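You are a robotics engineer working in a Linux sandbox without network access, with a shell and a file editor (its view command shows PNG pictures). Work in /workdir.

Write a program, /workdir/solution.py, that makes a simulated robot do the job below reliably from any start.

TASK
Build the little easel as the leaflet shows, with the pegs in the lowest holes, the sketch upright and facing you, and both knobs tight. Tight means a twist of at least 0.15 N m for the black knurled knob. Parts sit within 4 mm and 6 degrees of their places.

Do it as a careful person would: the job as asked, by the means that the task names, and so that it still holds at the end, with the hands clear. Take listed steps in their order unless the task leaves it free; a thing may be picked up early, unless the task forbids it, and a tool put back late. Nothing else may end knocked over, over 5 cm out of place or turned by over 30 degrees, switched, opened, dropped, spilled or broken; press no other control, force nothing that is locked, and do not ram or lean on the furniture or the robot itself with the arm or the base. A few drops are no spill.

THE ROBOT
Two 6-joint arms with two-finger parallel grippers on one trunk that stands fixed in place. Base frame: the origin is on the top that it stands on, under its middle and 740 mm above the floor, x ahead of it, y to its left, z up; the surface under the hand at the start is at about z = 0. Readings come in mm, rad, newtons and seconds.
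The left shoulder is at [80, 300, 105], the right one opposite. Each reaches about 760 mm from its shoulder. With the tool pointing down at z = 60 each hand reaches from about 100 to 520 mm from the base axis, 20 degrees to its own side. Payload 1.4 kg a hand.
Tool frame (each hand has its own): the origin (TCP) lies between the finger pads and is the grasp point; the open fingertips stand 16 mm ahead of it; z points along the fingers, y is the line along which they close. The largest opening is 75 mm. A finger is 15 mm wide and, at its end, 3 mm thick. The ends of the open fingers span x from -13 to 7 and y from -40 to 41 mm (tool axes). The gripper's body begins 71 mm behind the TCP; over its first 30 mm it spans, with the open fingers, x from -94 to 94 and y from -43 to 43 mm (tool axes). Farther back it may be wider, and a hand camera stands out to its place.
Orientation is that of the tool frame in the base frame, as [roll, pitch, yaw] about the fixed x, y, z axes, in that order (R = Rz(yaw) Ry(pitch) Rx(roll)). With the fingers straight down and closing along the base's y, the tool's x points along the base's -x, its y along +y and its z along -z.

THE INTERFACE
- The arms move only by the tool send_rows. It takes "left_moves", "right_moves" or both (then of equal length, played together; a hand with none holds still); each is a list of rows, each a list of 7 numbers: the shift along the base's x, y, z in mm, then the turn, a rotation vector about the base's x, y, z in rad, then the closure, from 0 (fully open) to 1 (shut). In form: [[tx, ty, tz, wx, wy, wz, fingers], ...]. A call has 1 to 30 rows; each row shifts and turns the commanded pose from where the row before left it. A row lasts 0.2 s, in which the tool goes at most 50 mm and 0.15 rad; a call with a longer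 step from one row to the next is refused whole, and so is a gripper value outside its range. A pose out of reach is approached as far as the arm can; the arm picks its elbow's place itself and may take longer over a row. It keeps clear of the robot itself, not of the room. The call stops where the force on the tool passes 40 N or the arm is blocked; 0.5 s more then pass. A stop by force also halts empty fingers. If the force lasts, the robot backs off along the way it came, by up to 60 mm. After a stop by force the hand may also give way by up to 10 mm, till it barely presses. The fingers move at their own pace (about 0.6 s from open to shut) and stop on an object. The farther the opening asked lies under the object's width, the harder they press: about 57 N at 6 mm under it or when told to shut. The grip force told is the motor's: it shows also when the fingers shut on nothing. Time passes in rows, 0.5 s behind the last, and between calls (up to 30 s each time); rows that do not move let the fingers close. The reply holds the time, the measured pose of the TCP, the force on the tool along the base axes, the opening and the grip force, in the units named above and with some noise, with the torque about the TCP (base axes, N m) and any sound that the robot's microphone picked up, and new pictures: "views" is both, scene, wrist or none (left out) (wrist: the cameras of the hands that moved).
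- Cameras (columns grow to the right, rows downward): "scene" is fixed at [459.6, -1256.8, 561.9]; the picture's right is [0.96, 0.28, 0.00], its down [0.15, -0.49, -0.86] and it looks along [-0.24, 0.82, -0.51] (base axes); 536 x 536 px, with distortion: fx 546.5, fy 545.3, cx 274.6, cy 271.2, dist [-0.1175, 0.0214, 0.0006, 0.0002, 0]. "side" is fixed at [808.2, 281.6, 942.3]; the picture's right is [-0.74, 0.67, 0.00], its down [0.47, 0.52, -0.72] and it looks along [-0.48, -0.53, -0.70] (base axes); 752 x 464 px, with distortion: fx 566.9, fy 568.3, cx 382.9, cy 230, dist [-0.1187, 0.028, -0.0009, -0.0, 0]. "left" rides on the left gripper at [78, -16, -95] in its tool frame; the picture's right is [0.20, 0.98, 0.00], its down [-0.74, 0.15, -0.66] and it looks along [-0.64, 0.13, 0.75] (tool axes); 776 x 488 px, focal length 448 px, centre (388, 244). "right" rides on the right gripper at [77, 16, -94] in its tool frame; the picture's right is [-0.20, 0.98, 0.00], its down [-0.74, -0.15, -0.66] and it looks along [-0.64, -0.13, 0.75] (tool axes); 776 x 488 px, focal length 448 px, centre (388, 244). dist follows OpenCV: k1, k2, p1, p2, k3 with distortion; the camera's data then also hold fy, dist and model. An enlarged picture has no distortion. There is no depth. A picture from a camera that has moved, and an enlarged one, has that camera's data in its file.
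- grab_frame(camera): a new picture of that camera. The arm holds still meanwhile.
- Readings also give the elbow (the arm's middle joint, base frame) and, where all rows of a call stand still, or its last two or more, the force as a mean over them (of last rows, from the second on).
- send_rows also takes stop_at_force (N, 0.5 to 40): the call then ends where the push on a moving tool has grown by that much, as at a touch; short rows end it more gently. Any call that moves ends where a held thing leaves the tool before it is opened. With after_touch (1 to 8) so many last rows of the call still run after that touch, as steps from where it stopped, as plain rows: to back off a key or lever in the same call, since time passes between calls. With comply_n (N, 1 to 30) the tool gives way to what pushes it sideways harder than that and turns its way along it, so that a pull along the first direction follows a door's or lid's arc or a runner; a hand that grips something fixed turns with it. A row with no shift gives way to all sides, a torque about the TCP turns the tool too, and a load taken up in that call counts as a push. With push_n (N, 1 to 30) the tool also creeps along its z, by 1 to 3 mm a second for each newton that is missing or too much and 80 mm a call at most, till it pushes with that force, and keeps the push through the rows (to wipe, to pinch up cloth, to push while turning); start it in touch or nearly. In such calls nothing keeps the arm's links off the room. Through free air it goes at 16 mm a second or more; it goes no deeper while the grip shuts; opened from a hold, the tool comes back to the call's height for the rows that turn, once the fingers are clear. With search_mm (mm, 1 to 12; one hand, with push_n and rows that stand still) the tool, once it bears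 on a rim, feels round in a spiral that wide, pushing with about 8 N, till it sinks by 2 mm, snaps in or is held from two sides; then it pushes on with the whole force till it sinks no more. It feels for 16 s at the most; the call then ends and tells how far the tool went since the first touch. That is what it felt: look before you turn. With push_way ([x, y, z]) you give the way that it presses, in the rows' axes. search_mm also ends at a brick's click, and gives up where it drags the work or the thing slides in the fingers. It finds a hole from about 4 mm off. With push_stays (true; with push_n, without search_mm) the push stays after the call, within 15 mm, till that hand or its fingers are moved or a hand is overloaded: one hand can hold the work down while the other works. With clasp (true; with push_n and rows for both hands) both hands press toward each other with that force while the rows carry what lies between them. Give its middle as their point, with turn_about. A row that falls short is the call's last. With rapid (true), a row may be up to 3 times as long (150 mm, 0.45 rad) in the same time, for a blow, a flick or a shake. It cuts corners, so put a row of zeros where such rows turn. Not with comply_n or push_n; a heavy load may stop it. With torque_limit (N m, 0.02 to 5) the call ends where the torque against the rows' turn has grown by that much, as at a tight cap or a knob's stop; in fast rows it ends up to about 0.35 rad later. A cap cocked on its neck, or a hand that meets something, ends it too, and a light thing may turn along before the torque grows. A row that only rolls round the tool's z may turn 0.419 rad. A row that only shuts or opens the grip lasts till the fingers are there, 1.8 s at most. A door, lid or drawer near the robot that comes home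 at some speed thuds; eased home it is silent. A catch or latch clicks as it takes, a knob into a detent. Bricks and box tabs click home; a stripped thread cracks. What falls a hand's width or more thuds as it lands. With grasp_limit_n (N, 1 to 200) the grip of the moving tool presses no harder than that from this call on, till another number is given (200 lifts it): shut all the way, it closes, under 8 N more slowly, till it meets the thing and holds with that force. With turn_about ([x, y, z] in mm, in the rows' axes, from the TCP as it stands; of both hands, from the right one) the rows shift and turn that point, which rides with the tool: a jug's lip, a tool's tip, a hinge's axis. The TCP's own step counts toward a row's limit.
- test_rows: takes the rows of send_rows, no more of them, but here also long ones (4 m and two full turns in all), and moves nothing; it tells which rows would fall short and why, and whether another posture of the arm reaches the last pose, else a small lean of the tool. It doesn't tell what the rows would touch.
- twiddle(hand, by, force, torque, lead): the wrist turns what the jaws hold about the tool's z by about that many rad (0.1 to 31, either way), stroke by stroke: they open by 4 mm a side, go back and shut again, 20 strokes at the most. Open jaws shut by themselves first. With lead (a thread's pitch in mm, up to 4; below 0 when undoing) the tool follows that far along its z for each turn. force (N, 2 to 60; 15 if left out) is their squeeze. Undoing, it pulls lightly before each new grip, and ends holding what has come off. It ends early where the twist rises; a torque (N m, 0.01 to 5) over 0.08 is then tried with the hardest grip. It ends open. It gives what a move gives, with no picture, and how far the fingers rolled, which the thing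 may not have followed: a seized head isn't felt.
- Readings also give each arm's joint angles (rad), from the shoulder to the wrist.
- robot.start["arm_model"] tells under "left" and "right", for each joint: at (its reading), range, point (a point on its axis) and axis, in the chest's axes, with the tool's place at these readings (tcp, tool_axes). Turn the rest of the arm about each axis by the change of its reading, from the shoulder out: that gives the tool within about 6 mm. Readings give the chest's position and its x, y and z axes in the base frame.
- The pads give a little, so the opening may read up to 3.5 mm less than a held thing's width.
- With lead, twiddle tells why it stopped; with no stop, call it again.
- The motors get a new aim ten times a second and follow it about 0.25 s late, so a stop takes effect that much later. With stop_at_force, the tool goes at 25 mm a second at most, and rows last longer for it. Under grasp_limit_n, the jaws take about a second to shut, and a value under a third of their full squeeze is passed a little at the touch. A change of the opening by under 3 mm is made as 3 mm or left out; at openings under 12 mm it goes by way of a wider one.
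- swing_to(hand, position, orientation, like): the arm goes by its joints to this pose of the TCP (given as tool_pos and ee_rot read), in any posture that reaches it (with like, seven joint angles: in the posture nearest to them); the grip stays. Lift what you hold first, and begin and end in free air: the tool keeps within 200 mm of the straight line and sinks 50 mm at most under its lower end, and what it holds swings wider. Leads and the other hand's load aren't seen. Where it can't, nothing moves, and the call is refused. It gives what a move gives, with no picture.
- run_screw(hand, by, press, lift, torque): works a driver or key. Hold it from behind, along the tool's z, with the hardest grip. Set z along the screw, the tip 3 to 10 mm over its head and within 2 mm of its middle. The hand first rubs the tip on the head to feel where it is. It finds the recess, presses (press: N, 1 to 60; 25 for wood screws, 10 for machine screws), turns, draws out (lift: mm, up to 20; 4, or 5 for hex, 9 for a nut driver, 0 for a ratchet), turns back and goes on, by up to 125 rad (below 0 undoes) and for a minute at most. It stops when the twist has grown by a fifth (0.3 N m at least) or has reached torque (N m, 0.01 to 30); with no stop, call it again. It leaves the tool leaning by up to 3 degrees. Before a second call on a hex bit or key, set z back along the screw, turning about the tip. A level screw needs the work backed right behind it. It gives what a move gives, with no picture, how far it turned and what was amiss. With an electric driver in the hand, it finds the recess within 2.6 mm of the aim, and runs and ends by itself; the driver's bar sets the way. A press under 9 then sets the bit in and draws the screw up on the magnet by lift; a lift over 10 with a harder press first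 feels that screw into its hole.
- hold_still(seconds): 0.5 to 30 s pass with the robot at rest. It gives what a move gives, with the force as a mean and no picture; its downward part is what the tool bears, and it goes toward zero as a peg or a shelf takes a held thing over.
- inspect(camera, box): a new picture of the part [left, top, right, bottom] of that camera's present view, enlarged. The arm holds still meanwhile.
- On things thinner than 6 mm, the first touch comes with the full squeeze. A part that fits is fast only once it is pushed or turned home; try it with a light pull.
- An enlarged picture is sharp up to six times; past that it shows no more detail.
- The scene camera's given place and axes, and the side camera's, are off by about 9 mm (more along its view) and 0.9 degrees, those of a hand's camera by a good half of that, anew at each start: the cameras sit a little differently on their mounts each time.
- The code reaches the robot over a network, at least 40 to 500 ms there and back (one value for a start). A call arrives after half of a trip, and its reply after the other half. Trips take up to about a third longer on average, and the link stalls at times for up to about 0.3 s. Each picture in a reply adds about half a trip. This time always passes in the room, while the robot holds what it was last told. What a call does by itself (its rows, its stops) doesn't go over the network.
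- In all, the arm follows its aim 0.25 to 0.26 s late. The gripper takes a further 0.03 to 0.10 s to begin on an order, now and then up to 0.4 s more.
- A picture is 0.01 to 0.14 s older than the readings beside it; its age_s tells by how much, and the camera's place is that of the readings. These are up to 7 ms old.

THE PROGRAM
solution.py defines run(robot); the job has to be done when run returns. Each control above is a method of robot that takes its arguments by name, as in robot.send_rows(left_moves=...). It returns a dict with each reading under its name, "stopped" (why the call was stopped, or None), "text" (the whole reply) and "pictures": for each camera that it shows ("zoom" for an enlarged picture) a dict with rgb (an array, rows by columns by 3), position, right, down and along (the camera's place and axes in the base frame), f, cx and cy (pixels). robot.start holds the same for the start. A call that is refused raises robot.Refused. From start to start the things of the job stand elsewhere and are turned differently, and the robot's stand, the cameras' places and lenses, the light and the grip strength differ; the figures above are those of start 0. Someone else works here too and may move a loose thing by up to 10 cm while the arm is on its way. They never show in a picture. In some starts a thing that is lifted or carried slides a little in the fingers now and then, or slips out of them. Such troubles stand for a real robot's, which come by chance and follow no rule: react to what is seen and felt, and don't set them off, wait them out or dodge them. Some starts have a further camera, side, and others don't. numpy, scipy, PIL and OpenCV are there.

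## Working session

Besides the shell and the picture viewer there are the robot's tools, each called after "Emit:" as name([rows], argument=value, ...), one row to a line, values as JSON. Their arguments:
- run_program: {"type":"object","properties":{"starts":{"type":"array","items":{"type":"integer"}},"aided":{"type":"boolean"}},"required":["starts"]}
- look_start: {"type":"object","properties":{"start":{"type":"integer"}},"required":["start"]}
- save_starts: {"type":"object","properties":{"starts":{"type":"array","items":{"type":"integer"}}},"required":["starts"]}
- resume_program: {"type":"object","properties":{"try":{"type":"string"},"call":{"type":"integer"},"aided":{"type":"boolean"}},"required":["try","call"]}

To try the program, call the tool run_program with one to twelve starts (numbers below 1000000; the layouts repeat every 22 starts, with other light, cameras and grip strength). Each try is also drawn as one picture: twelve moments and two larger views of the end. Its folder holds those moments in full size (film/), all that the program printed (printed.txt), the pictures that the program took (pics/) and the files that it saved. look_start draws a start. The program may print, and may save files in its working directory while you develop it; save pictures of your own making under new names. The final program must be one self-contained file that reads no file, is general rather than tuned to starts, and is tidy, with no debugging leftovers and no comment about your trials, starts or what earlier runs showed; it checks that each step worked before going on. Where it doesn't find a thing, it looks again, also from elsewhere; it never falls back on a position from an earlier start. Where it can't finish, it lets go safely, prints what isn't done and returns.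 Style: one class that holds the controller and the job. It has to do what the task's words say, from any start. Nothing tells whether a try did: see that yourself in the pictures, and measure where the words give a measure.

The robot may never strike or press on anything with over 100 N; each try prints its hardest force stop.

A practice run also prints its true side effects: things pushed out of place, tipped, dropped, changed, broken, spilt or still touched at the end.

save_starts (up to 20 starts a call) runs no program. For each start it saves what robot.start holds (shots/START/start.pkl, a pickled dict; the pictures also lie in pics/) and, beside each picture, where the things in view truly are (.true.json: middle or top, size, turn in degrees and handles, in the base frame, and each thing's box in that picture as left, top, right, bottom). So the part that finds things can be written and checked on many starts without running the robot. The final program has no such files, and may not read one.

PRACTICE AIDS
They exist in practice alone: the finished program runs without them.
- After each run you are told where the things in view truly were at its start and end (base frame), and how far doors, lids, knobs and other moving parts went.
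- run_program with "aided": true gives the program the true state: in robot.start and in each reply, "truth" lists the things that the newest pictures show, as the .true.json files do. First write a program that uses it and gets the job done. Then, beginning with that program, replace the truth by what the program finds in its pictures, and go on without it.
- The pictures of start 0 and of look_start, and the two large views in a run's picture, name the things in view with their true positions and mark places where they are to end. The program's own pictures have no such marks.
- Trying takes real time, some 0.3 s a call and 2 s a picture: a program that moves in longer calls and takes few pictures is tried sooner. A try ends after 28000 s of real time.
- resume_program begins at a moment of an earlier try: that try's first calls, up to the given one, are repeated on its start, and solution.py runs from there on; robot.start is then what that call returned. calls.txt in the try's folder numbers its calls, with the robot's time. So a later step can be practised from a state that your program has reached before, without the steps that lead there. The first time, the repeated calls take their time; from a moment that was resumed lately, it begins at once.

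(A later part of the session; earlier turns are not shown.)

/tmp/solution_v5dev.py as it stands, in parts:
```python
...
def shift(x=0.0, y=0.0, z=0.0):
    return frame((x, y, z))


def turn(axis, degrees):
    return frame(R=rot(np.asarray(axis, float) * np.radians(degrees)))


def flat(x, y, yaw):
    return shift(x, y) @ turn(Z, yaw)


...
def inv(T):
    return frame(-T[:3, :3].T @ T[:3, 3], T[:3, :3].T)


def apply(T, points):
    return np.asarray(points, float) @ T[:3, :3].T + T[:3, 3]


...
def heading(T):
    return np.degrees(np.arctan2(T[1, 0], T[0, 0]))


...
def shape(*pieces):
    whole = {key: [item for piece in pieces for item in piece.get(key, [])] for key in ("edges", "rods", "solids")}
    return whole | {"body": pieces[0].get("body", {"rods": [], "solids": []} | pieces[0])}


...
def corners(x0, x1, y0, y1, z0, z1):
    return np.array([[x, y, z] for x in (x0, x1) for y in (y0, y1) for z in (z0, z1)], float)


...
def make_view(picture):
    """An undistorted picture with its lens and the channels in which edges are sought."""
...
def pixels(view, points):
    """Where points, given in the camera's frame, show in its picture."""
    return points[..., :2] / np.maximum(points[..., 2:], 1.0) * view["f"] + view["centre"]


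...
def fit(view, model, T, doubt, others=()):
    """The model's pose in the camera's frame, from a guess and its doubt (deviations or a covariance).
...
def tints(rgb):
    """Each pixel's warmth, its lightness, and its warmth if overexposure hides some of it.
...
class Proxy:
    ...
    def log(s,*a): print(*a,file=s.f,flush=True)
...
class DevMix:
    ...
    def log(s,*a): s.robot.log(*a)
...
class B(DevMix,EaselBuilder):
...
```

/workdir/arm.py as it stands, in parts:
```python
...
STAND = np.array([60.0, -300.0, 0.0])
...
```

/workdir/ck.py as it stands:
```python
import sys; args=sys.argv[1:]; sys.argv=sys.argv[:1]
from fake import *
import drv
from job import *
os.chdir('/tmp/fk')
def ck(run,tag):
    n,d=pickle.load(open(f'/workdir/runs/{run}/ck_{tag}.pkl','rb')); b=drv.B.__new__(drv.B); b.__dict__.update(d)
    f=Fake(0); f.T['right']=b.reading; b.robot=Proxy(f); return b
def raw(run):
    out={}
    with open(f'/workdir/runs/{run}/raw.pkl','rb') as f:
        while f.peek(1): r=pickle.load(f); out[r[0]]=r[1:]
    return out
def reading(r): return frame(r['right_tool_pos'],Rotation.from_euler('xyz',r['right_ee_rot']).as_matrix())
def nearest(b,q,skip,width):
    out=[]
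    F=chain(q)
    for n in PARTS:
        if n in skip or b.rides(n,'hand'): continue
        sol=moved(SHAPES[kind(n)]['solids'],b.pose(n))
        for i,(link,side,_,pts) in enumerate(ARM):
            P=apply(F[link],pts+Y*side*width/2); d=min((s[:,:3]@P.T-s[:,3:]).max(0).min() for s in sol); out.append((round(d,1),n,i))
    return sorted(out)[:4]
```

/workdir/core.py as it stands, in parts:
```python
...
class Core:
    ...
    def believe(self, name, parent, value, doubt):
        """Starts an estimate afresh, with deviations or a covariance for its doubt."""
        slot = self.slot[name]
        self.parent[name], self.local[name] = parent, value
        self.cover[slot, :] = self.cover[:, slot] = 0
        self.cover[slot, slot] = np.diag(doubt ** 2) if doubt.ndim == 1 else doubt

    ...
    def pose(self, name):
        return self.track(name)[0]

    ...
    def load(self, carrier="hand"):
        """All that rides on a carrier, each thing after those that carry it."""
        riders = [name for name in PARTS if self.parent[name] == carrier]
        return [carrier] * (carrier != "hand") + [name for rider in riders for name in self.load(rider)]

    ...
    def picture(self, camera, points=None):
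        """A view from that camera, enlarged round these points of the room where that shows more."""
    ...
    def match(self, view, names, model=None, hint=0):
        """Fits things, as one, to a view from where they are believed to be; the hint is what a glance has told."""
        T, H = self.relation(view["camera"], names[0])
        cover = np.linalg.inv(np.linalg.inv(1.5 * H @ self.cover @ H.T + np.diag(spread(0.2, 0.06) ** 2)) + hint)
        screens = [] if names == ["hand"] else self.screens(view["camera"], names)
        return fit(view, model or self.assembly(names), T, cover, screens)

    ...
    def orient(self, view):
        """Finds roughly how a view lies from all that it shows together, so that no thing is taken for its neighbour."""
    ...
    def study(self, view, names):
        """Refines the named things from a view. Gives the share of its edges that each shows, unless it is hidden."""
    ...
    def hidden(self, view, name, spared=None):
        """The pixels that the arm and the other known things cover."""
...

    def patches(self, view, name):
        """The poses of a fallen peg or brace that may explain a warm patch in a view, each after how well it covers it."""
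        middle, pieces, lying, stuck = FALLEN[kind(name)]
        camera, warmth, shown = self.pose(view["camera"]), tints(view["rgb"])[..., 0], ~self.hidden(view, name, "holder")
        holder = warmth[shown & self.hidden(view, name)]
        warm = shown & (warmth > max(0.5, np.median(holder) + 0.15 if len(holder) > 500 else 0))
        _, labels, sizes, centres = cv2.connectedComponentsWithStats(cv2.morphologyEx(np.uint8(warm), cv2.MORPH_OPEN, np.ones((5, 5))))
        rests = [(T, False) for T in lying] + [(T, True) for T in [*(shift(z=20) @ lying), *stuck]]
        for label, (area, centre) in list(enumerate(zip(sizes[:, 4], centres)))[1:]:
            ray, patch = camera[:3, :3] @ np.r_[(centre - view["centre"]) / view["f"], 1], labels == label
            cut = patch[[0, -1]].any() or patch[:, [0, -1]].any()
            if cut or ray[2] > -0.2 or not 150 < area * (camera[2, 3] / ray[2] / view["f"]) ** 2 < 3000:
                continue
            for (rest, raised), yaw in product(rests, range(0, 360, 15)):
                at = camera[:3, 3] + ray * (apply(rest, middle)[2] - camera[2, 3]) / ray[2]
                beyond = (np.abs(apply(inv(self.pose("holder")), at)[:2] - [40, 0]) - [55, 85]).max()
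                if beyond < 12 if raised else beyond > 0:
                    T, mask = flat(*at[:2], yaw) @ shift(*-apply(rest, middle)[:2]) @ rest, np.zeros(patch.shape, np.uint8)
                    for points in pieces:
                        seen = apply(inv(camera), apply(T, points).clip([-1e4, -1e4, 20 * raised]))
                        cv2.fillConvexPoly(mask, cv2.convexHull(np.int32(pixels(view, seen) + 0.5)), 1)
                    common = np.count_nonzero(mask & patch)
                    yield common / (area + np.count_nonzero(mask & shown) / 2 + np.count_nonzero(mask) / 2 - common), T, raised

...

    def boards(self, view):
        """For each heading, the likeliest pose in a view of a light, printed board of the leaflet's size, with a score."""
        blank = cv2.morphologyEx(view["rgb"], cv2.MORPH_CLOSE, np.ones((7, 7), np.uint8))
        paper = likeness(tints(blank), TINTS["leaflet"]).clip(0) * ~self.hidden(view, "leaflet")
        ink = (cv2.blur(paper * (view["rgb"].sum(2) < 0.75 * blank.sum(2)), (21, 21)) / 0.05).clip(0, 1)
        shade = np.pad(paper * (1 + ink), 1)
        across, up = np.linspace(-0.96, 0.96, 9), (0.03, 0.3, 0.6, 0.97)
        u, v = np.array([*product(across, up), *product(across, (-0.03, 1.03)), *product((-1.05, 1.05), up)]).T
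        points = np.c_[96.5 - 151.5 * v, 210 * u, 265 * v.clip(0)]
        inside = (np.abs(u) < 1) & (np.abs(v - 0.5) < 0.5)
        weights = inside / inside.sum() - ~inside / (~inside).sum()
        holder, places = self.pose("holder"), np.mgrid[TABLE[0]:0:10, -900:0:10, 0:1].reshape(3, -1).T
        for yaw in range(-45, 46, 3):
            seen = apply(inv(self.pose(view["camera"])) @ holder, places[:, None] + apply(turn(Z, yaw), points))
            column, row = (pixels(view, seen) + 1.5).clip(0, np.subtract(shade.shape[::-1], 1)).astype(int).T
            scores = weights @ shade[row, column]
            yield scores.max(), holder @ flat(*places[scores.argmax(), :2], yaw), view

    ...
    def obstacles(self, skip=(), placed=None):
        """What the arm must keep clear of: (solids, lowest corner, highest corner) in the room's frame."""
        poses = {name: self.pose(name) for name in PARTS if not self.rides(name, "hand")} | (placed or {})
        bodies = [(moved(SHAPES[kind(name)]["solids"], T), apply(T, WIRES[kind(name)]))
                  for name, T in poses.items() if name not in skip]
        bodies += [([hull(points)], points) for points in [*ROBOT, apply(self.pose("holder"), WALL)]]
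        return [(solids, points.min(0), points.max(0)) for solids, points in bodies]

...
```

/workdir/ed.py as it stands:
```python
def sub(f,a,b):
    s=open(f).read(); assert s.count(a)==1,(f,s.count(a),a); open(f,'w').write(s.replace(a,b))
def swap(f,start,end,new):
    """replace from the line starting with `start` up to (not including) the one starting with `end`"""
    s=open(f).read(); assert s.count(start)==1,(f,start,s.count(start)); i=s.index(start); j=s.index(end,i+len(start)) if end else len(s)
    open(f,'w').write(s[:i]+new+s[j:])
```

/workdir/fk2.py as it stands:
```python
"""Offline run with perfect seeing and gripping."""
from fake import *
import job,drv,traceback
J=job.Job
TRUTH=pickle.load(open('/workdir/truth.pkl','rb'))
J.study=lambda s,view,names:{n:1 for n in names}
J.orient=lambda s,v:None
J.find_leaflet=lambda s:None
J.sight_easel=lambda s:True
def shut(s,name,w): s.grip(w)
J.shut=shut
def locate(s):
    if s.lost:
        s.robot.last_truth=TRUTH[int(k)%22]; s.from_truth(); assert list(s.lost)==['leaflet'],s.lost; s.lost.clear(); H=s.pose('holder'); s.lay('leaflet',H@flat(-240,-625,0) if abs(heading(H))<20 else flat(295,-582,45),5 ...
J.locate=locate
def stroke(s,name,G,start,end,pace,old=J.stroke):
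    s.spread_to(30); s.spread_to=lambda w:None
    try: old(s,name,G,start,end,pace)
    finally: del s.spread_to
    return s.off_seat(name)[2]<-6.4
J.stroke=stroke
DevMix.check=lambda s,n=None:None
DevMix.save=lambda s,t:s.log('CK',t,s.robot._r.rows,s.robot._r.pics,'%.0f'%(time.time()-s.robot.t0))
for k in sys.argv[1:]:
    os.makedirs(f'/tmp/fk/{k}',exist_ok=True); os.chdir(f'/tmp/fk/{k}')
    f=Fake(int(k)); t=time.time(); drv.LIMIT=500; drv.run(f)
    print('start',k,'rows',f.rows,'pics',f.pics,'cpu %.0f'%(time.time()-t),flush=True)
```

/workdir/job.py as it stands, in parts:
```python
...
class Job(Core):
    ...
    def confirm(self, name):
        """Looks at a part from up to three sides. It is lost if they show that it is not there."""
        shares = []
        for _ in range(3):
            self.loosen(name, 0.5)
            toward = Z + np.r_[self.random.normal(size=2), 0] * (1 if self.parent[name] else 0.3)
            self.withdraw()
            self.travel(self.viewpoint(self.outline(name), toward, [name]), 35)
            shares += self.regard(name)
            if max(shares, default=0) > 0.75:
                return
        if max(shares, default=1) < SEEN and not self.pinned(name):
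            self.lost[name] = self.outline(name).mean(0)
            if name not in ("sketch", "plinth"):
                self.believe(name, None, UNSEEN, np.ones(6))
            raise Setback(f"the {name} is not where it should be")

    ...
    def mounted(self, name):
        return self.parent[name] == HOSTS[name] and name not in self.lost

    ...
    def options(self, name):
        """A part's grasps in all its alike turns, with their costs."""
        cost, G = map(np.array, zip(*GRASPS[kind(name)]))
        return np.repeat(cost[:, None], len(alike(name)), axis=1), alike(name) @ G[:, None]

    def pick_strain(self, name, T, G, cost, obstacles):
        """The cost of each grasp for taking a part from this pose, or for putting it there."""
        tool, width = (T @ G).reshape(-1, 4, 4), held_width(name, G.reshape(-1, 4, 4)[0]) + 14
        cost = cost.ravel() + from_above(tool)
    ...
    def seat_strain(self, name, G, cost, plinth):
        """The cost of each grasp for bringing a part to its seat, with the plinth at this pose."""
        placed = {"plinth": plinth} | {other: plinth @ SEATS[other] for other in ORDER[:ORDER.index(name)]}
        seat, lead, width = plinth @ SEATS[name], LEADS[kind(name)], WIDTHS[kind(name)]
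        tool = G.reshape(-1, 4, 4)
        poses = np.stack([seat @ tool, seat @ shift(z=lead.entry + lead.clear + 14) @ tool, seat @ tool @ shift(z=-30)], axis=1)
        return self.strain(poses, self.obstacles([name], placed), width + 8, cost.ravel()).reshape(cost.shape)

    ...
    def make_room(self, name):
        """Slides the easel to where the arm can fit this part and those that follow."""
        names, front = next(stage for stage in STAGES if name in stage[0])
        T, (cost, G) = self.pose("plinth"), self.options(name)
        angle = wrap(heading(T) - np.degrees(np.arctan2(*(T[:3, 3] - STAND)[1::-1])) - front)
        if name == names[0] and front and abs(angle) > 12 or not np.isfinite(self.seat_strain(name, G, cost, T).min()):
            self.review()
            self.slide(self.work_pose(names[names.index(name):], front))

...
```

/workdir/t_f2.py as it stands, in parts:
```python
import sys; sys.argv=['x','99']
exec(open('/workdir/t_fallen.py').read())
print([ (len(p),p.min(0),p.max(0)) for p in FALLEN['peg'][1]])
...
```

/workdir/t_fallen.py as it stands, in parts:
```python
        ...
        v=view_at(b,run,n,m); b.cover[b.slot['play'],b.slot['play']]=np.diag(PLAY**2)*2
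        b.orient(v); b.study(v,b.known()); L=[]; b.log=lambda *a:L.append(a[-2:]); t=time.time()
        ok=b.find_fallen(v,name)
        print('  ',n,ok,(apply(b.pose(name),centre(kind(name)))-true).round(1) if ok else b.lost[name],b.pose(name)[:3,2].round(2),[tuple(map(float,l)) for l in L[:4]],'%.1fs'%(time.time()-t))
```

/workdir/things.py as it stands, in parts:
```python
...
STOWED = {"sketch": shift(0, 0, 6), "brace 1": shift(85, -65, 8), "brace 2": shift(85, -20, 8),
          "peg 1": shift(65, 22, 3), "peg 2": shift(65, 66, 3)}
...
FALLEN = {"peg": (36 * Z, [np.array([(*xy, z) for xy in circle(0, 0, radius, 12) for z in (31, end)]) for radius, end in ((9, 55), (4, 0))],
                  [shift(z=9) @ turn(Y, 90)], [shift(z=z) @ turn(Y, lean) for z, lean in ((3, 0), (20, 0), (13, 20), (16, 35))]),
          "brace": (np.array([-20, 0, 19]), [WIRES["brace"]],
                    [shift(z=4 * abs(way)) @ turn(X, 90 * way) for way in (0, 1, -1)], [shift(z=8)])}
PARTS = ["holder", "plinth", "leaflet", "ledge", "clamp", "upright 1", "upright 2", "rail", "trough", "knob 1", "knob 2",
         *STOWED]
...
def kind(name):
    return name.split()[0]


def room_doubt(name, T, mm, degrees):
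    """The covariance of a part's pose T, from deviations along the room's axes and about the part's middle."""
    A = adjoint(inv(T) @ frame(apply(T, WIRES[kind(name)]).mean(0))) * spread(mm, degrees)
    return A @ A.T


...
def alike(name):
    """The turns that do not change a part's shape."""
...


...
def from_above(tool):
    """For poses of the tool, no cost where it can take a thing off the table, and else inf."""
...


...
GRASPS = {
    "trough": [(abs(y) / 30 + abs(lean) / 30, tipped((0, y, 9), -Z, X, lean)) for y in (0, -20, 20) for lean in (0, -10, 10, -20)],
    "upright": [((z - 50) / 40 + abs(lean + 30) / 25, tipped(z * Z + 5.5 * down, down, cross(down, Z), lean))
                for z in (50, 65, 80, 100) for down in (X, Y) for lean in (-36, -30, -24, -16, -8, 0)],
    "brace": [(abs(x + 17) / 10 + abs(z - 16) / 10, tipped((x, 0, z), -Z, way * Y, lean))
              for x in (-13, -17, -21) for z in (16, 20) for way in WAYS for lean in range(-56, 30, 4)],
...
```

```bash
cd /workdir && export OMP_NUM_THREADS=1 && python3 - <<'E'
from ed import sub,swap
swap('core.py','    def patches(self, view, name):','    def boards(self, view):','''    def overlap(self, view, name, T, floor, patch, shown):
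        """How well the outline of a peg or brace at this pose, as far as it is over a floor, covers a patch of a view."""
        eye, mask = inv(self.pose(view["camera"])), np.zeros(patch.shape, np.uint8)
        for points in FALLEN[kind(name)][1]:
            seen = apply(eye, apply(T, points).clip([-np.inf, -np.inf, floor]))
            cv2.fillConvexPoly(mask, cv2.convexHull(np.int32(pixels(view, seen) + 0.5)), 1)
        common, whole, plain = (np.count_nonzero(mask & part) for part in (patch, True, shown))
        return common / (np.count_nonzero(patch) + (whole + plain) / 2 - common)

    def patches(self, view, name):
        """The poses of a fallen peg or brace that may explain a warm patch in a view, each after its overlap, with its floor."""
        middle, _, lying, stuck = FALLEN[kind(name)]
        camera, warmth, shown = self.pose(view["camera"]), tints(view["rgb"])[..., 0], ~self.hidden(view, name, "holder")
        holder = warmth[shown & self.hidden(view, name)]
        warm = np.uint8(shown & (warmth > max(0.55, np.median(holder) + 0.2 if len(holder) > 500 else 0)))
        count, labels, _, centres = cv2.connectedComponentsWithStats(cv2.morphologyEx(warm, cv2.MORPH_OPEN, np.ones((4, 4))))
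        for label in range(1, count):
            ray, patch = camera[:3, :3] @ np.r_[(centres[label] - view["centre"]) / view["f"], 1], labels == label
            cut = patch[[0, -1]].any() or patch[:, [0, -1]].any()
            if cut or ray[2] > -0.2 or not 150 < patch.sum() * (camera[2, 3] / ray[2] / view["f"]) ** 2 < 3000:
                continue
            for rest, floor in [(T, 0) for T in lying] + [(T, 20) for T in [*(shift(z=20) @ lying), *stuck]]:
                at = camera[:3, 3] + ray * (apply(rest, middle)[2] - camera[2, 3]) / ray[2]
                beyond = (np.abs(apply(inv(self.pose("holder")), at)[:2] - [40, 0]) - [55, 85]).max()
                if beyond < 12 if floor else beyond > 0:
                    poses = [flat(*at[:2], yaw) @ shift(*-apply(rest, middle)[:2]) @ rest for yaw in range(0, 360, 12)]
                    overlaps = [self.overlap(view, name, T, floor, patch, shown) for T in poses]
                    yield max(overlaps), poses[np.argmax(overlaps)], floor

    def find_fallen(self, view, name):
        """Seeks a fallen peg or brace in a view, on the table or on the holder; the fixed cameras help to tell how it lies."""
        guesses = sorted((guess for guess in self.patches(view, name) if guess[0] > 0.45), key=lambda guess: -guess[0])[:6]
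        if not guesses:
            return False
        before, fits = (self.cover.copy(), dict(self.local), dict(self.parent)), []
        self.lost[name] = guesses[0][1][:3, 3]
        views = [view] + [self.picture(camera, corners(-60, 60, -60, 60, 0, 60) + self.lost[name]) for camera in self.fixed]
        for overlap, T, floor in guesses:
            doubt = room_doubt(name, T, [4, 4, 4 if floor else 0.3], [6, 6, 6] if floor else [0.1, 0.1, 6])
            self.believe(name, None, T, doubt)
            shares = [found["share"] if found["pieces"] > 7 else 0.6 for found in (self.match(one, [name]) for one in views)]
            fits.append((overlap + (shares[0] + np.mean(shares[1:] or shares)) / 2, T, doubt))
            self.log("   patch", name, T[:3, 3], T[:3, 2], round(overlap, 2), np.round(shares, 2))
        merit, *guess = max(fits, key=lambda fit: fit[0])
        self.believe(name, None, *guess)
        if merit > 1.4 - self.lenience and [self.study(one, [name]) for one in views][0].get(name, 0) > 0.75:
            return True
        self.cover, self.local, self.parent = before
        return False

''')
sub('t_fallen.py',"b.orient(v);","sc=min([k for k in m if k>n and 'scene' in m[k]],default=None); b.fixed=['scene'] if sc and (tag!='cal' or sc-n<12) else []; b.picture=lambda *a:scene(m[sc]); b.orient(v);")
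sub('t_fallen.py',"cases=[","def scene(f):\n    d=json.load(open(f[:-3]+'json')); d['rgb']=cv2.imread(f)[:,:,::-1].copy(); return make_view(d)|{'camera':'scene'}\ncases=[")
sub('t_fallen.py',"[tuple(map(float,l)) for l in L[:4]]","' '.join(f'{l[0]}{l[1]}' for l in L[:4])")
E
(python3 t_fallen.py 0 > /tmp/a.txt 2>&1 & python3 t_fallen.py 1 > /tmp/b.txt 2>&1; wait); cat /tmp/a.txt /tmp/b.txt
```

```text
032_start0 peg 1 (246, -26, 48)
   156 False [241.15 -25.76   3.  ] [0. 0. 1.] 0.9[0.75 0.6 ] 0.85[0.8 0.6] 0.68[0.72 0.6 ] 0.54[0.6 0.6] 1.3s
   158 True [ -4.2   1.9 -16. ] [-0.03  0.01  1.  ] 0.91[0.88 0.6 ] 0.88[0.81 0.6 ] 0.68[0.74 0.6 ] 0.55[0.58 0.6 ] 1.1s
   160 True [ -3.2   2.5 -16.6] [-0.01 -0.    1.  ] 0.89[0.8 0.6] 0.84[0.87 0.6 ] 0.67[0.61 0.6 ] 0.54[0.58 0.6 ] 1.0s
   162 True [-4.5  3.3 -0.3] [-0.01 -0.    1.  ] 0.78[0.62 0.6 ] 0.77[0.67 0.6 ] 0.76[0.8 0.6] 0.74[0.88 0.6 ] 1.1s
   164 True [ 0.6 10.8 -7. ] [-0.14 -0.23  0.96] 0.83[0.88 0.6 ] 0.82[0.88 0.6 ] 0.78[0.96 0.6 ] 0.61[0.75 0.6 ] 1.0s
   167 False None [0. 0. 1.]  0.1s
   171 False [263.12 -22.67  13.  ] [0. 0. 1.] 0.7[0.69 0.6 ] 0.69[0.74 0.6 ] 0.67[0.71 0.6 ] 0.61[0.95 0.6 ] 1.1s
   185 True [ 5.9  5.  -6.3] [-0.28 -0.06  0.96] 0.79[1.  0.6] 0.73[0.8 0.6] 0.69[1.  0.6] 0.65[0.81 0.6 ] 0.7s
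   187 True [-4.1  3.1  0.7] [-0.03  0.01  1.  ] 0.84[0.69 0.6 ] 0.81[0.62 0.6 ] 0.78[0.83 0.6 ] 0.67[0.75 0.6 ] 0.8s
032_start1 peg 1 (358, 75, 9)
   234 True [-7.5  2.  -0. ] [ 0.1  -0.99  0.  ] 0.72[0.98 0.6 ] 0.4s
   236 True [-7.7  2.1 -0. ] [ 0.1 -1.  -0. ] 0.71[0.95 0.6 ] 0.4s
   238 True [-7.6  2.  -0. ] [ 0.1 -1.   0. ] 0.69[1.  0.6] 0.4s
   240 False [348.02 101.41   9.  ] [0. 0. 1.] 0.6[0.93 0.6 ] 0.56[0.97 0.6 ] 0.48[0.67 0.6 ] 0.5s
   242 False [348.59 105.22   9.  ] [0. 0. 1.] 0.64[0.88 0.6 ] 0.3s
032_start3 brace 1 (248, -136, 23)
   83 True [-1.  1. -0.] [-0. -0.  1.] 0.78[0.95 0.6 ] 0.6s
   85 False None [0. 0. 1.]  0.1s
   104 False [ 254.34 -148.49    0.  ] [0. 0. 1.] 0.67[0.21 0.6 ] 0.47[0.4 0.6] 0.47[0.6 0.6] 0.6s
   109 True [-1.   0.9 -0. ] [-0. -0.  1.] 0.72[1.  0.6] 0.54[0.6  0.55] 0.5[0.3 0.1] 0.45[0.33 0.14] 1.0s
   121 True [-1.3  1.1 -0. ] [ 0. -0.  1.] 0.8[0.88 0.6 ] 0.5s
   123 True [-1.2  1.2 -0. ] [ 0. -0.  1.] 0.8[1.  0.6] 0.6s
032_start1 brace 2 (290, 0, 31)
   129 True [-13.4 -12.7  11.3] [ 0.01 -0.    1.  ] 0.87[1.] 0.75[1.] 0.48[0.5] 0.47[0.61] 0.5s
   131 True [-13.7 -12.6  12.5] [-0.    0.01  1.  ] 0.87[1.  0.6] 0.71[1.  0.6] 0.6[0.55 0.6 ] 0.59[0.5 0.6] 0.9s
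   133 True [-14.1 -12.   13.3] [ 0.01 -0.    1.  ] 0.83[1.  0.6] 0.75[1.  0.6] 0.5[0.47 0.6 ] 0.5[0.56 0.6 ] 1.1s
   135 False None [0. 0. 1.]  0.1s
032_start1 peg 2 (230, 156, 9)
   44 False None [0. 0. 1.]  0.1s
   46 False None [0. 0. 1.]  0.1s
   48 False None [0. 0. 1.]  0.1s
   50 False [210.36 178.06   9.  ] [0. 0. 1.] 0.52[0.97 0.6 ] 0.48[0.7 0.6] 0.45[0.15 0.  ] 0.8s
   52 False None [0. 0. 1.]  0.1s
   54 False [  361.28 -1457.82     9.  ] [0. 0. 1.] 0.72[0.73 0.6 ] 0.63[0.8 0.6] 0.56[0.6 0.6] 0.7s
   56 False None [0. 0. 1.]  0.2s
032_start3 peg 2 (250, 41, 40)
   168 True [21.6  3.4 -0.1] [-0.27  0.13  0.95] 0.71[0.86 0.6 ] 0.67[0.81 0.6 ] 0.63[0.82 0.6 ] 0.56[0.83 0.6 ] 0.8s
   170 True [8.4 1.1 7.1] [0.15 0.13 0.98] 0.8[0.56 0.6 ] 0.77[0.77 0.6 ] 0.73[0.8 0.6] 0.68[0.74 0.6 ] 0.9s
   172 False [263.63  47.16   3.  ] [0. 0. 1.] 0.8[0.61 0.6 ] 0.78[0.57 0.6 ] 0.76[0.75 0.6 ] 0.68[0.77 0.6 ] 1.0s
   174 True [ 8.4  4.2 -0. ] [0.22 0.01 0.98] 0.7[0.93 0.6 ] 0.67[0.72 0.6 ] 0.64[0.85 0.6 ] 0.63[0.82 0.6 ] 1.0s
   176 True [11.3  6.  -9.2] [0.13 0.13 0.98] 0.77[0.84 0.6 ] 0.76[0.88 0.6 ] 0.71[0.89 0.6 ] 0.7[0.8 0.6] 1.1s
   178 False None [0. 0. 1.]  0.5s
032_start0 brace 1 (245, -140, 4)
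   79 True [ -0.6 -11.9   0. ] [ 0.25 -0.97 -0.  ] 0.75[1.  0.6] 0.74[0.78 0.6 ] 0.5s
   81 False None [0. 0. 1.]  0.1s
   85 True [ -0.6 -12.    0. ] [ 0.25 -0.97 -0.  ] 0.8[0.93 0.6 ] 0.78[0.46 0.6 ] 0.6s
032_start2 peg 1 (295, 42, 31)
   143 False [284.45  49.8   16.  ] [0. 0. 1.] 0.52[0.5 0.6] 0.5[0.69 0.6 ] 0.49[0.8 0.6] 0.47[0.88 0.6 ] 0.6s
   145 False [ -4.81 -60.56   9.  ] [0. 0. 1.] 0.5[0.23 0.6 ] 0.48[0.34 0.6 ] 0.47[0.43 0.6 ] 0.5s
```

```bash
cd /workdir && export OMP_NUM_THREADS=1 && python3 - <<'E'
from ed import sub,swap
sub('core.py','''                if beyond < 12 if floor else beyond > 0:''','''                if (beyond < 12 if floor else beyond > 0) and np.linalg.norm(at - STAND) < 650:''')
sub('core.py','''        self.lost[name] = guesses[0][1][:3, 3]
        views = [view] + [self.picture(camera, corners(-60, 60, -60, 60, 0, 60) + self.lost[name]) for camera in self.fixed]
''','''        area = corners(-60, 60, -60, 60, -20, 50) + guesses[0][1][:3, 3]
        views = [view] + [self.picture(camera, area) for camera in self.fixed]
''')
sub('core.py','''        merit, *guess = max(fits, key=lambda fit: fit[0])
        self.believe(name, None, *guess)
        if merit > 1.4 - self.lenience and [self.study(one, [name]) for one in views][0].get(name, 0) > 0.75:
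            return True
''','''        merit, T, doubt = max(fits, key=lambda fit: fit[0])
        self.believe(name, None, T, doubt)
        if merit > 1.4 - self.lenience and self.study(view, [name]).get(name, 0) > 0.75:
            self.cover[self.slot[name], self.slot[name]] += 4 * doubt
            return True
        if merit > 1.25:
            self.lost[name] = T[:3, 3]
''')
sub('job.py','(1 if self.parent[name] else 0.3)','(1 if self.parent[name] or name in STOWED else 0.3)')
E
cat > t_up.py <<'E'
from ck import *
b=ck('032_start1','foundupright1')
for name in ('upright 1','upright 2'):
  cost,G=b.options(name)
  for P in (flat(STAND[0]+340,STAND[1],-66),flat(STAND[0]+390,STAND[1],-66),flat(STAND[0]+300,STAND[1],-72),flat(STAND[0]+340,STAND[1],-30),flat(STAND[0]+340,STAND[1],-108)):
    b.obstacles=lambda skip,placed:drv.B.obstacles(b,[n for n in PARTS if n not in placed],placed)
    s=b.seat_strain(name,G,cost,P); del b.obstacles
    print(name,P[:2,3],heading(P),'X',s.reshape(4,2,6,2)[:,0].min((0,1)),'Y',s.reshape(4,2,6,2)[:,1].min((0,1)))
name='upright 1'; cost,G=b.options(name)
print(b.pick_strain(name,b.pose(name),G,cost,b.obstacles([name])).reshape(4,2,6,2).min((0,2)))
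E
python3 t_up.py
```

```text
upright 1 [ 400. -300.] -66.0 X [0.85  inf] Y [inf inf]
upright 1 [ 450. -300.] -66.0 X [0.85  inf] Y [inf inf]
upright 1 [ 360. -300.] -72.0 X [0.9 inf] Y [inf inf]
upright 1 [ 400. -300.] -29.999999999999996 X [inf inf] Y [0.63  inf]
upright 1 [ 400. -300.] -108.0 X [ inf 1.19] Y [inf inf]
upright 2 [ 400. -300.] -66.0 X [0.85  inf] Y [inf inf]
upright 2 [ 450. -300.] -66.0 X [0.85  inf] Y [inf inf]
upright 2 [ 360. -300.] -72.0 X [1.03  inf] Y [inf inf]
upright 2 [ 400. -300.] -29.999999999999996 X [inf inf] Y [inf inf]
upright 2 [ 400. -300.] -108.0 X [ inf 1.19] Y [inf inf]
[[ inf  inf]
 [1.48  inf]]
```

```bash
cd /workdir && export OMP_NUM_THREADS=1 && cat > t_up.py <<'E'
from ck import *
b=ck('032_start1','foundupright1')
b.obstacles=lambda skip,placed:drv.B.obstacles(b,[n for n in PARTS if n not in placed],placed)
for name in ('upright 1','upright 2'):
  cost,G=b.options(name)
  for reach in (290,340,400):
    out=[]
    for front in range(-180,180,12):
        s=b.seat_strain(name,G,cost,flat(STAND[0]+reach,STAND[1],front)).reshape(4,2,6,2)
        out.append(('X' if np.isfinite(s[:,0].min()) else '.')+('Y' if np.isfinite(s[:,1].min()) else '.'))
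    print(name,reach,' '.join(o.ljust(3) for o in out))
print(' '*13,' '.join(str(f).ljust(3)[:3] if f>-100 else str(f)[1:] for f in range(-180,180,12)))
E
python3 t_up.py
```

```text
upright 1 290 .Y  ..  .Y  .Y  XY  XY  X.  X.  X.  X.  XY  XY  .Y  .Y  ..  .Y  .Y  .Y  XY  X.  X.  X.  X.  ..  X.  X.  X.  .Y  .Y  .Y 
upright 1 340 .Y  ..  .Y  .Y  .Y  X.  X.  X.  X.  X.  X.  .Y  .Y  .Y  ..  .Y  .Y  .Y  ..  X.  X.  X.  ..  ..  X.  X.  X.  ..  .Y  .Y 
upright 1 400 ..  ..  .Y  .Y  .Y  X.  X.  X.  X.  X.  X.  .Y  .Y  .Y  ..  ..  .Y  .Y  ..  X.  X.  X.  ..  ..  X.  X.  ..  ..  .Y  .Y 
upright 2 290 ..  ..  ..  X.  X.  X.  X.  ..  X.  X.  X.  X.  ..  ..  ..  ..  ..  .Y  .Y  XY  XY  X.  X.  X.  X.  XY  XY  .Y  .Y  .. 
upright 2 340 ..  ..  ..  ..  X.  X.  X.  ..  ..  X.  X.  X.  ..  ..  ..  ..  ..  .Y  .Y  .Y  X.  X.  X.  X.  X.  X.  .Y  .Y  .Y  .. 
upright 2 400 ..  ..  ..  ..  X.  X.  X.  ..  ..  X.  X.  ..  ..  ..  ..  ..  ..  .Y  .Y  .Y  X.  X.  X.  X.  X.  X.  .Y  .Y  .Y  .. 
              180 168 156 144 132 120 108 -96 -84 -72 -60 -48 -36 -24 -12 0   12  24  36  48  60  72  84  96  108 120 132 144 156 168
```

```bash
cd /workdir && export OMP_NUM_THREADS=1 && python3 - <<'E'
from ed import sub,swap
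sub('job.py','''        cost, G = map(np.array, zip(*GRASPS[kind(name)]))
        return np.repeat(cost[:, None], len(alike(name)), axis=1), alike(name) @ G[:, None]
''','''        cost, G = map(np.array, zip(*GRASPS[kind(name)]))
        G = alike(name) @ G[:, None]
        if kind(name) == "upright" and self.parent[name] is None:
            cost = cost + from_above(self.pose(name) @ G).min(1)
        return np.repeat(cost[:, None], G.shape[1], axis=1), G
''')
sub('job.py','''        T, (cost, G) = self.pose("plinth"), self.options(name)
        angle =''','''        if kind(name) == "upright" and abs(self.pose(name)[2, 1]) > 0.7:
            names, front = [name], 30  # one that has rolled over is held by its other faces
        T, (cost, G) = self.pose("plinth"), self.options(name)
        angle =''')
sub('fk2.py',"J.locate=locate","""J.locate=locate
def secure(s,name,old=J.secure):
    if name==os.environ.get('ROLL') and not s.mounted(name) and not hasattr(s,'rolled'): s.rolled=1; s.make_room(name); s.local[name]=s.local[name]@turn(Z,90)
    old(s,name)
J.secure=secure""")
E
(ROLL="upright 1" STOP="peg 1" python3 fk2.py 1 > /tmp/a.txt 2>&1 & ROLL="upright 2" STOP="peg 1" python3 fk2.py 2 > /tmp/b.txt 2>&1; wait); cat /tmp/a.txt /tmp/b.txt; grep -h "STEP\|^slide\|regrasp" /tmp/fk/1/log.txt /tmp/fk/2/log.txt | cut -c1-100
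```

```text
/workdir/job.py:188: RuntimeWarning: invalid value encountered in multiply
  seats = self.seat_strain(name, G, 0 * cost, self.pose("plinth"))
#97 setback: the upright 1 cannot be taken as its seat needs secure secure secure mount_part fetch
#141 setback: the upright 1 cannot be taken as its seat needs secure secure secure mount_part fetch
#185 setback: the upright 1 cannot be taken as its seat needs secure secure secure mount_part fetch
#229 setback: the upright 1 cannot be taken as its seat needs secure secure secure mount_part fetch
#275 setback: the upright 1 cannot be taken as its seat needs secure secure secure mount_part fetch
#319 setback: the upright 1 cannot be taken as its seat needs secure secure secure mount_part fetch
#363 setback: the upright 1 cannot be taken as its seat needs secure secure secure mount_part fetch
#407 setback: the upright 1 cannot be taken as its seat needs secure secure secure mount_part fetch
#451 setback: the upright 1 cannot be taken as its seat needs secure secure secure mount_part fetch
calls 451 t 0 real 146
start 1 rows 1278 pics 165 cpu 146
/workdir/job.py:188: RuntimeWarning: invalid value encountered in multiply
  seats = self.seat_strain(name, G, 0 * cost, self.pose("plinth"))
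#83 setback: the upright 1 cannot be taken as its seat needs secure secure secure mount_part fetch
#128 setback: the upright 1 cannot be taken as its seat needs secure secure secure mount_part fetch
#174 setback: the upright 1 cannot be taken as its seat needs secure secure secure mount_part fetch
#220 setback: the upright 1 cannot be taken as its seat needs secure secure secure mount_part fetch
#265 setback: the upright 1 cannot be taken as its seat needs secure secure secure mount_part fetch
#310 setback: the upright 1 cannot be taken as its seat needs secure secure secure mount_part fetch
#356 setback: the upright 1 cannot be taken as its seat needs secure secure secure mount_part fetch
#402 setback: the upright 1 cannot be taken as its seat needs secure secure secure mount_part fetch
#446 setback: the upright 1 cannot be taken as its seat needs secure secure secure mount_part fetch
calls 446 t 0 real 136
start 2 rows 1474 pics 160 cpu 136
STEP trough
STEP upright 1
slide plinth 21 [ 392.57 -229.31  -54.  ] [-31.76  82.2   37.57]
slide plinth 21 [ 377.9  -232.43   42.  ] [-31.76  82.2   37.57]
regrasp upright 1 11.0 [ 273.47 -353.22] 29
regrasp upright 1 10.4 [ 273.47 -353.22] 30
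regrasp upright 1 10.5 [ 273.47 -353.22] 31
STEP upright 1
regrasp upright 1 10.6 [ 273.47 -353.22] 32
regrasp upright 1 10.7 [ 273.47 -353.22] 33
regrasp upright 1 10.7 [ 263.98 -382.41] 26
STEP upright 1
regrasp upright 1 10.8 [ 273.47 -353.22] 27
regrasp upright 1 10.6 [ 273.47 -353.22] 28
regrasp upright 1 10.5 [ 273.47 -353.22] 29
STEP upright 1
regrasp upright 1 10.5 [ 273.47 -353.22] 30
regrasp upright 1 10.5 [ 273.47 -353.22] 31
regrasp upright 1 10.6 [ 273.47 -353.22] 32
STEP upright 1
regrasp upright 1 10.7 [ 273.47 -353.22] 33
regrasp upright 1 10.7 [ 263.98 -382.41] 26
regrasp upright 1 10.8 [ 273.47 -353.22] 27
STEP upright 1
regrasp upright 1 10.6 [ 273.47 -353.22] 28
regrasp upright 1 10.5 [ 273.47 -353.22] 29
regrasp upright 1 10.5 [ 273.47 -353.22] 30
STEP upright 1
regrasp upright 1 10.5 [ 273.47 -353.22] 31
regrasp upright 1 10.6 [ 273.47 -353.22] 32
regrasp upright 1 10.7 [ 273.47 -353.22] 33
STEP upright 1
regrasp upright 1 10.7 [ 263.98 -382.41] 26
regrasp upright 1 10.8 [ 273.47 -353.22] 27
regrasp upright 1 10.6 [ 273.47 -353.22] 28
STEP upright 1
regrasp upright 1 10.5 [ 273.47 -353.22] 29
regrasp upright 1 10.5 [ 273.47 -353.22] 30
regrasp upright 1 10.5 [ 273.47 -353.22] 31
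STEP trough
STEP upright 1
slide plinth 21 [ 333.88 -241.78  -54.  ] [-31.76  82.2   37.57]
regrasp upright 1 10.7 [ 245.79 -132.72] -10
regrasp upright 1 9.8 [ 245.79 -132.72] 2
regrasp upright 1 9.8 [ 245.79 -132.72] -1
STEP upright 1
regrasp upright 1 9.9 [ 245.79 -132.72] -4
regrasp upright 1 9.8 [ 245.79 -132.72] -7
regrasp upright 1 9.9 [ 245.79 -132.72] -10
STEP upright 1
regrasp upright 1 9.8 [ 245.79 -132.72] 2
regrasp upright 1 9.8 [ 245.79 -132.72] -1
regrasp upright 1 9.9 [ 245.79 -132.72] -4
STEP upright 1
regrasp upright 1 9.8 [ 245.79 -132.72] -7
regrasp upright 1 9.9 [ 245.79 -132.72] -10
regrasp upright 1 9.8 [ 245.79 -132.72] 2
STEP upright 1
regrasp upright 1 9.8 [ 245.79 -132.72] -1
regrasp upright 1 9.9 [ 245.79 -132.72] -4
regrasp upright 1 9.8 [ 245.79 -132.72] -7
STEP upright 1
regrasp upright 1 9.9 [ 245.79 -132.72] -10
regrasp upright 1 9.8 [ 245.79 -132.72] 2
regrasp upright 1 9.8 [ 245.79 -132.72] -1
STEP upright 1
regrasp upright 1 9.9 [ 245.79 -132.72] -4
regrasp upright 1 9.8 [ 245.79 -132.72] -7
regrasp upright 1 9.9 [ 245.79 -132.72] -10
STEP upright 1
regrasp upright 1 9.8 [ 245.79 -132.72] 2
regrasp upright 1 9.8 [ 245.79 -132.72] -1
regrasp upright 1 9.9 [ 245.79 -132.72] -4
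STEP upright 1
regrasp upright 1 9.8 [ 245.79 -132.72] -7
regrasp upright 1 9.9 [ 245.79 -132.72] -10
regrasp upright 1 9.8 [ 245.79 -132.72] 2
```

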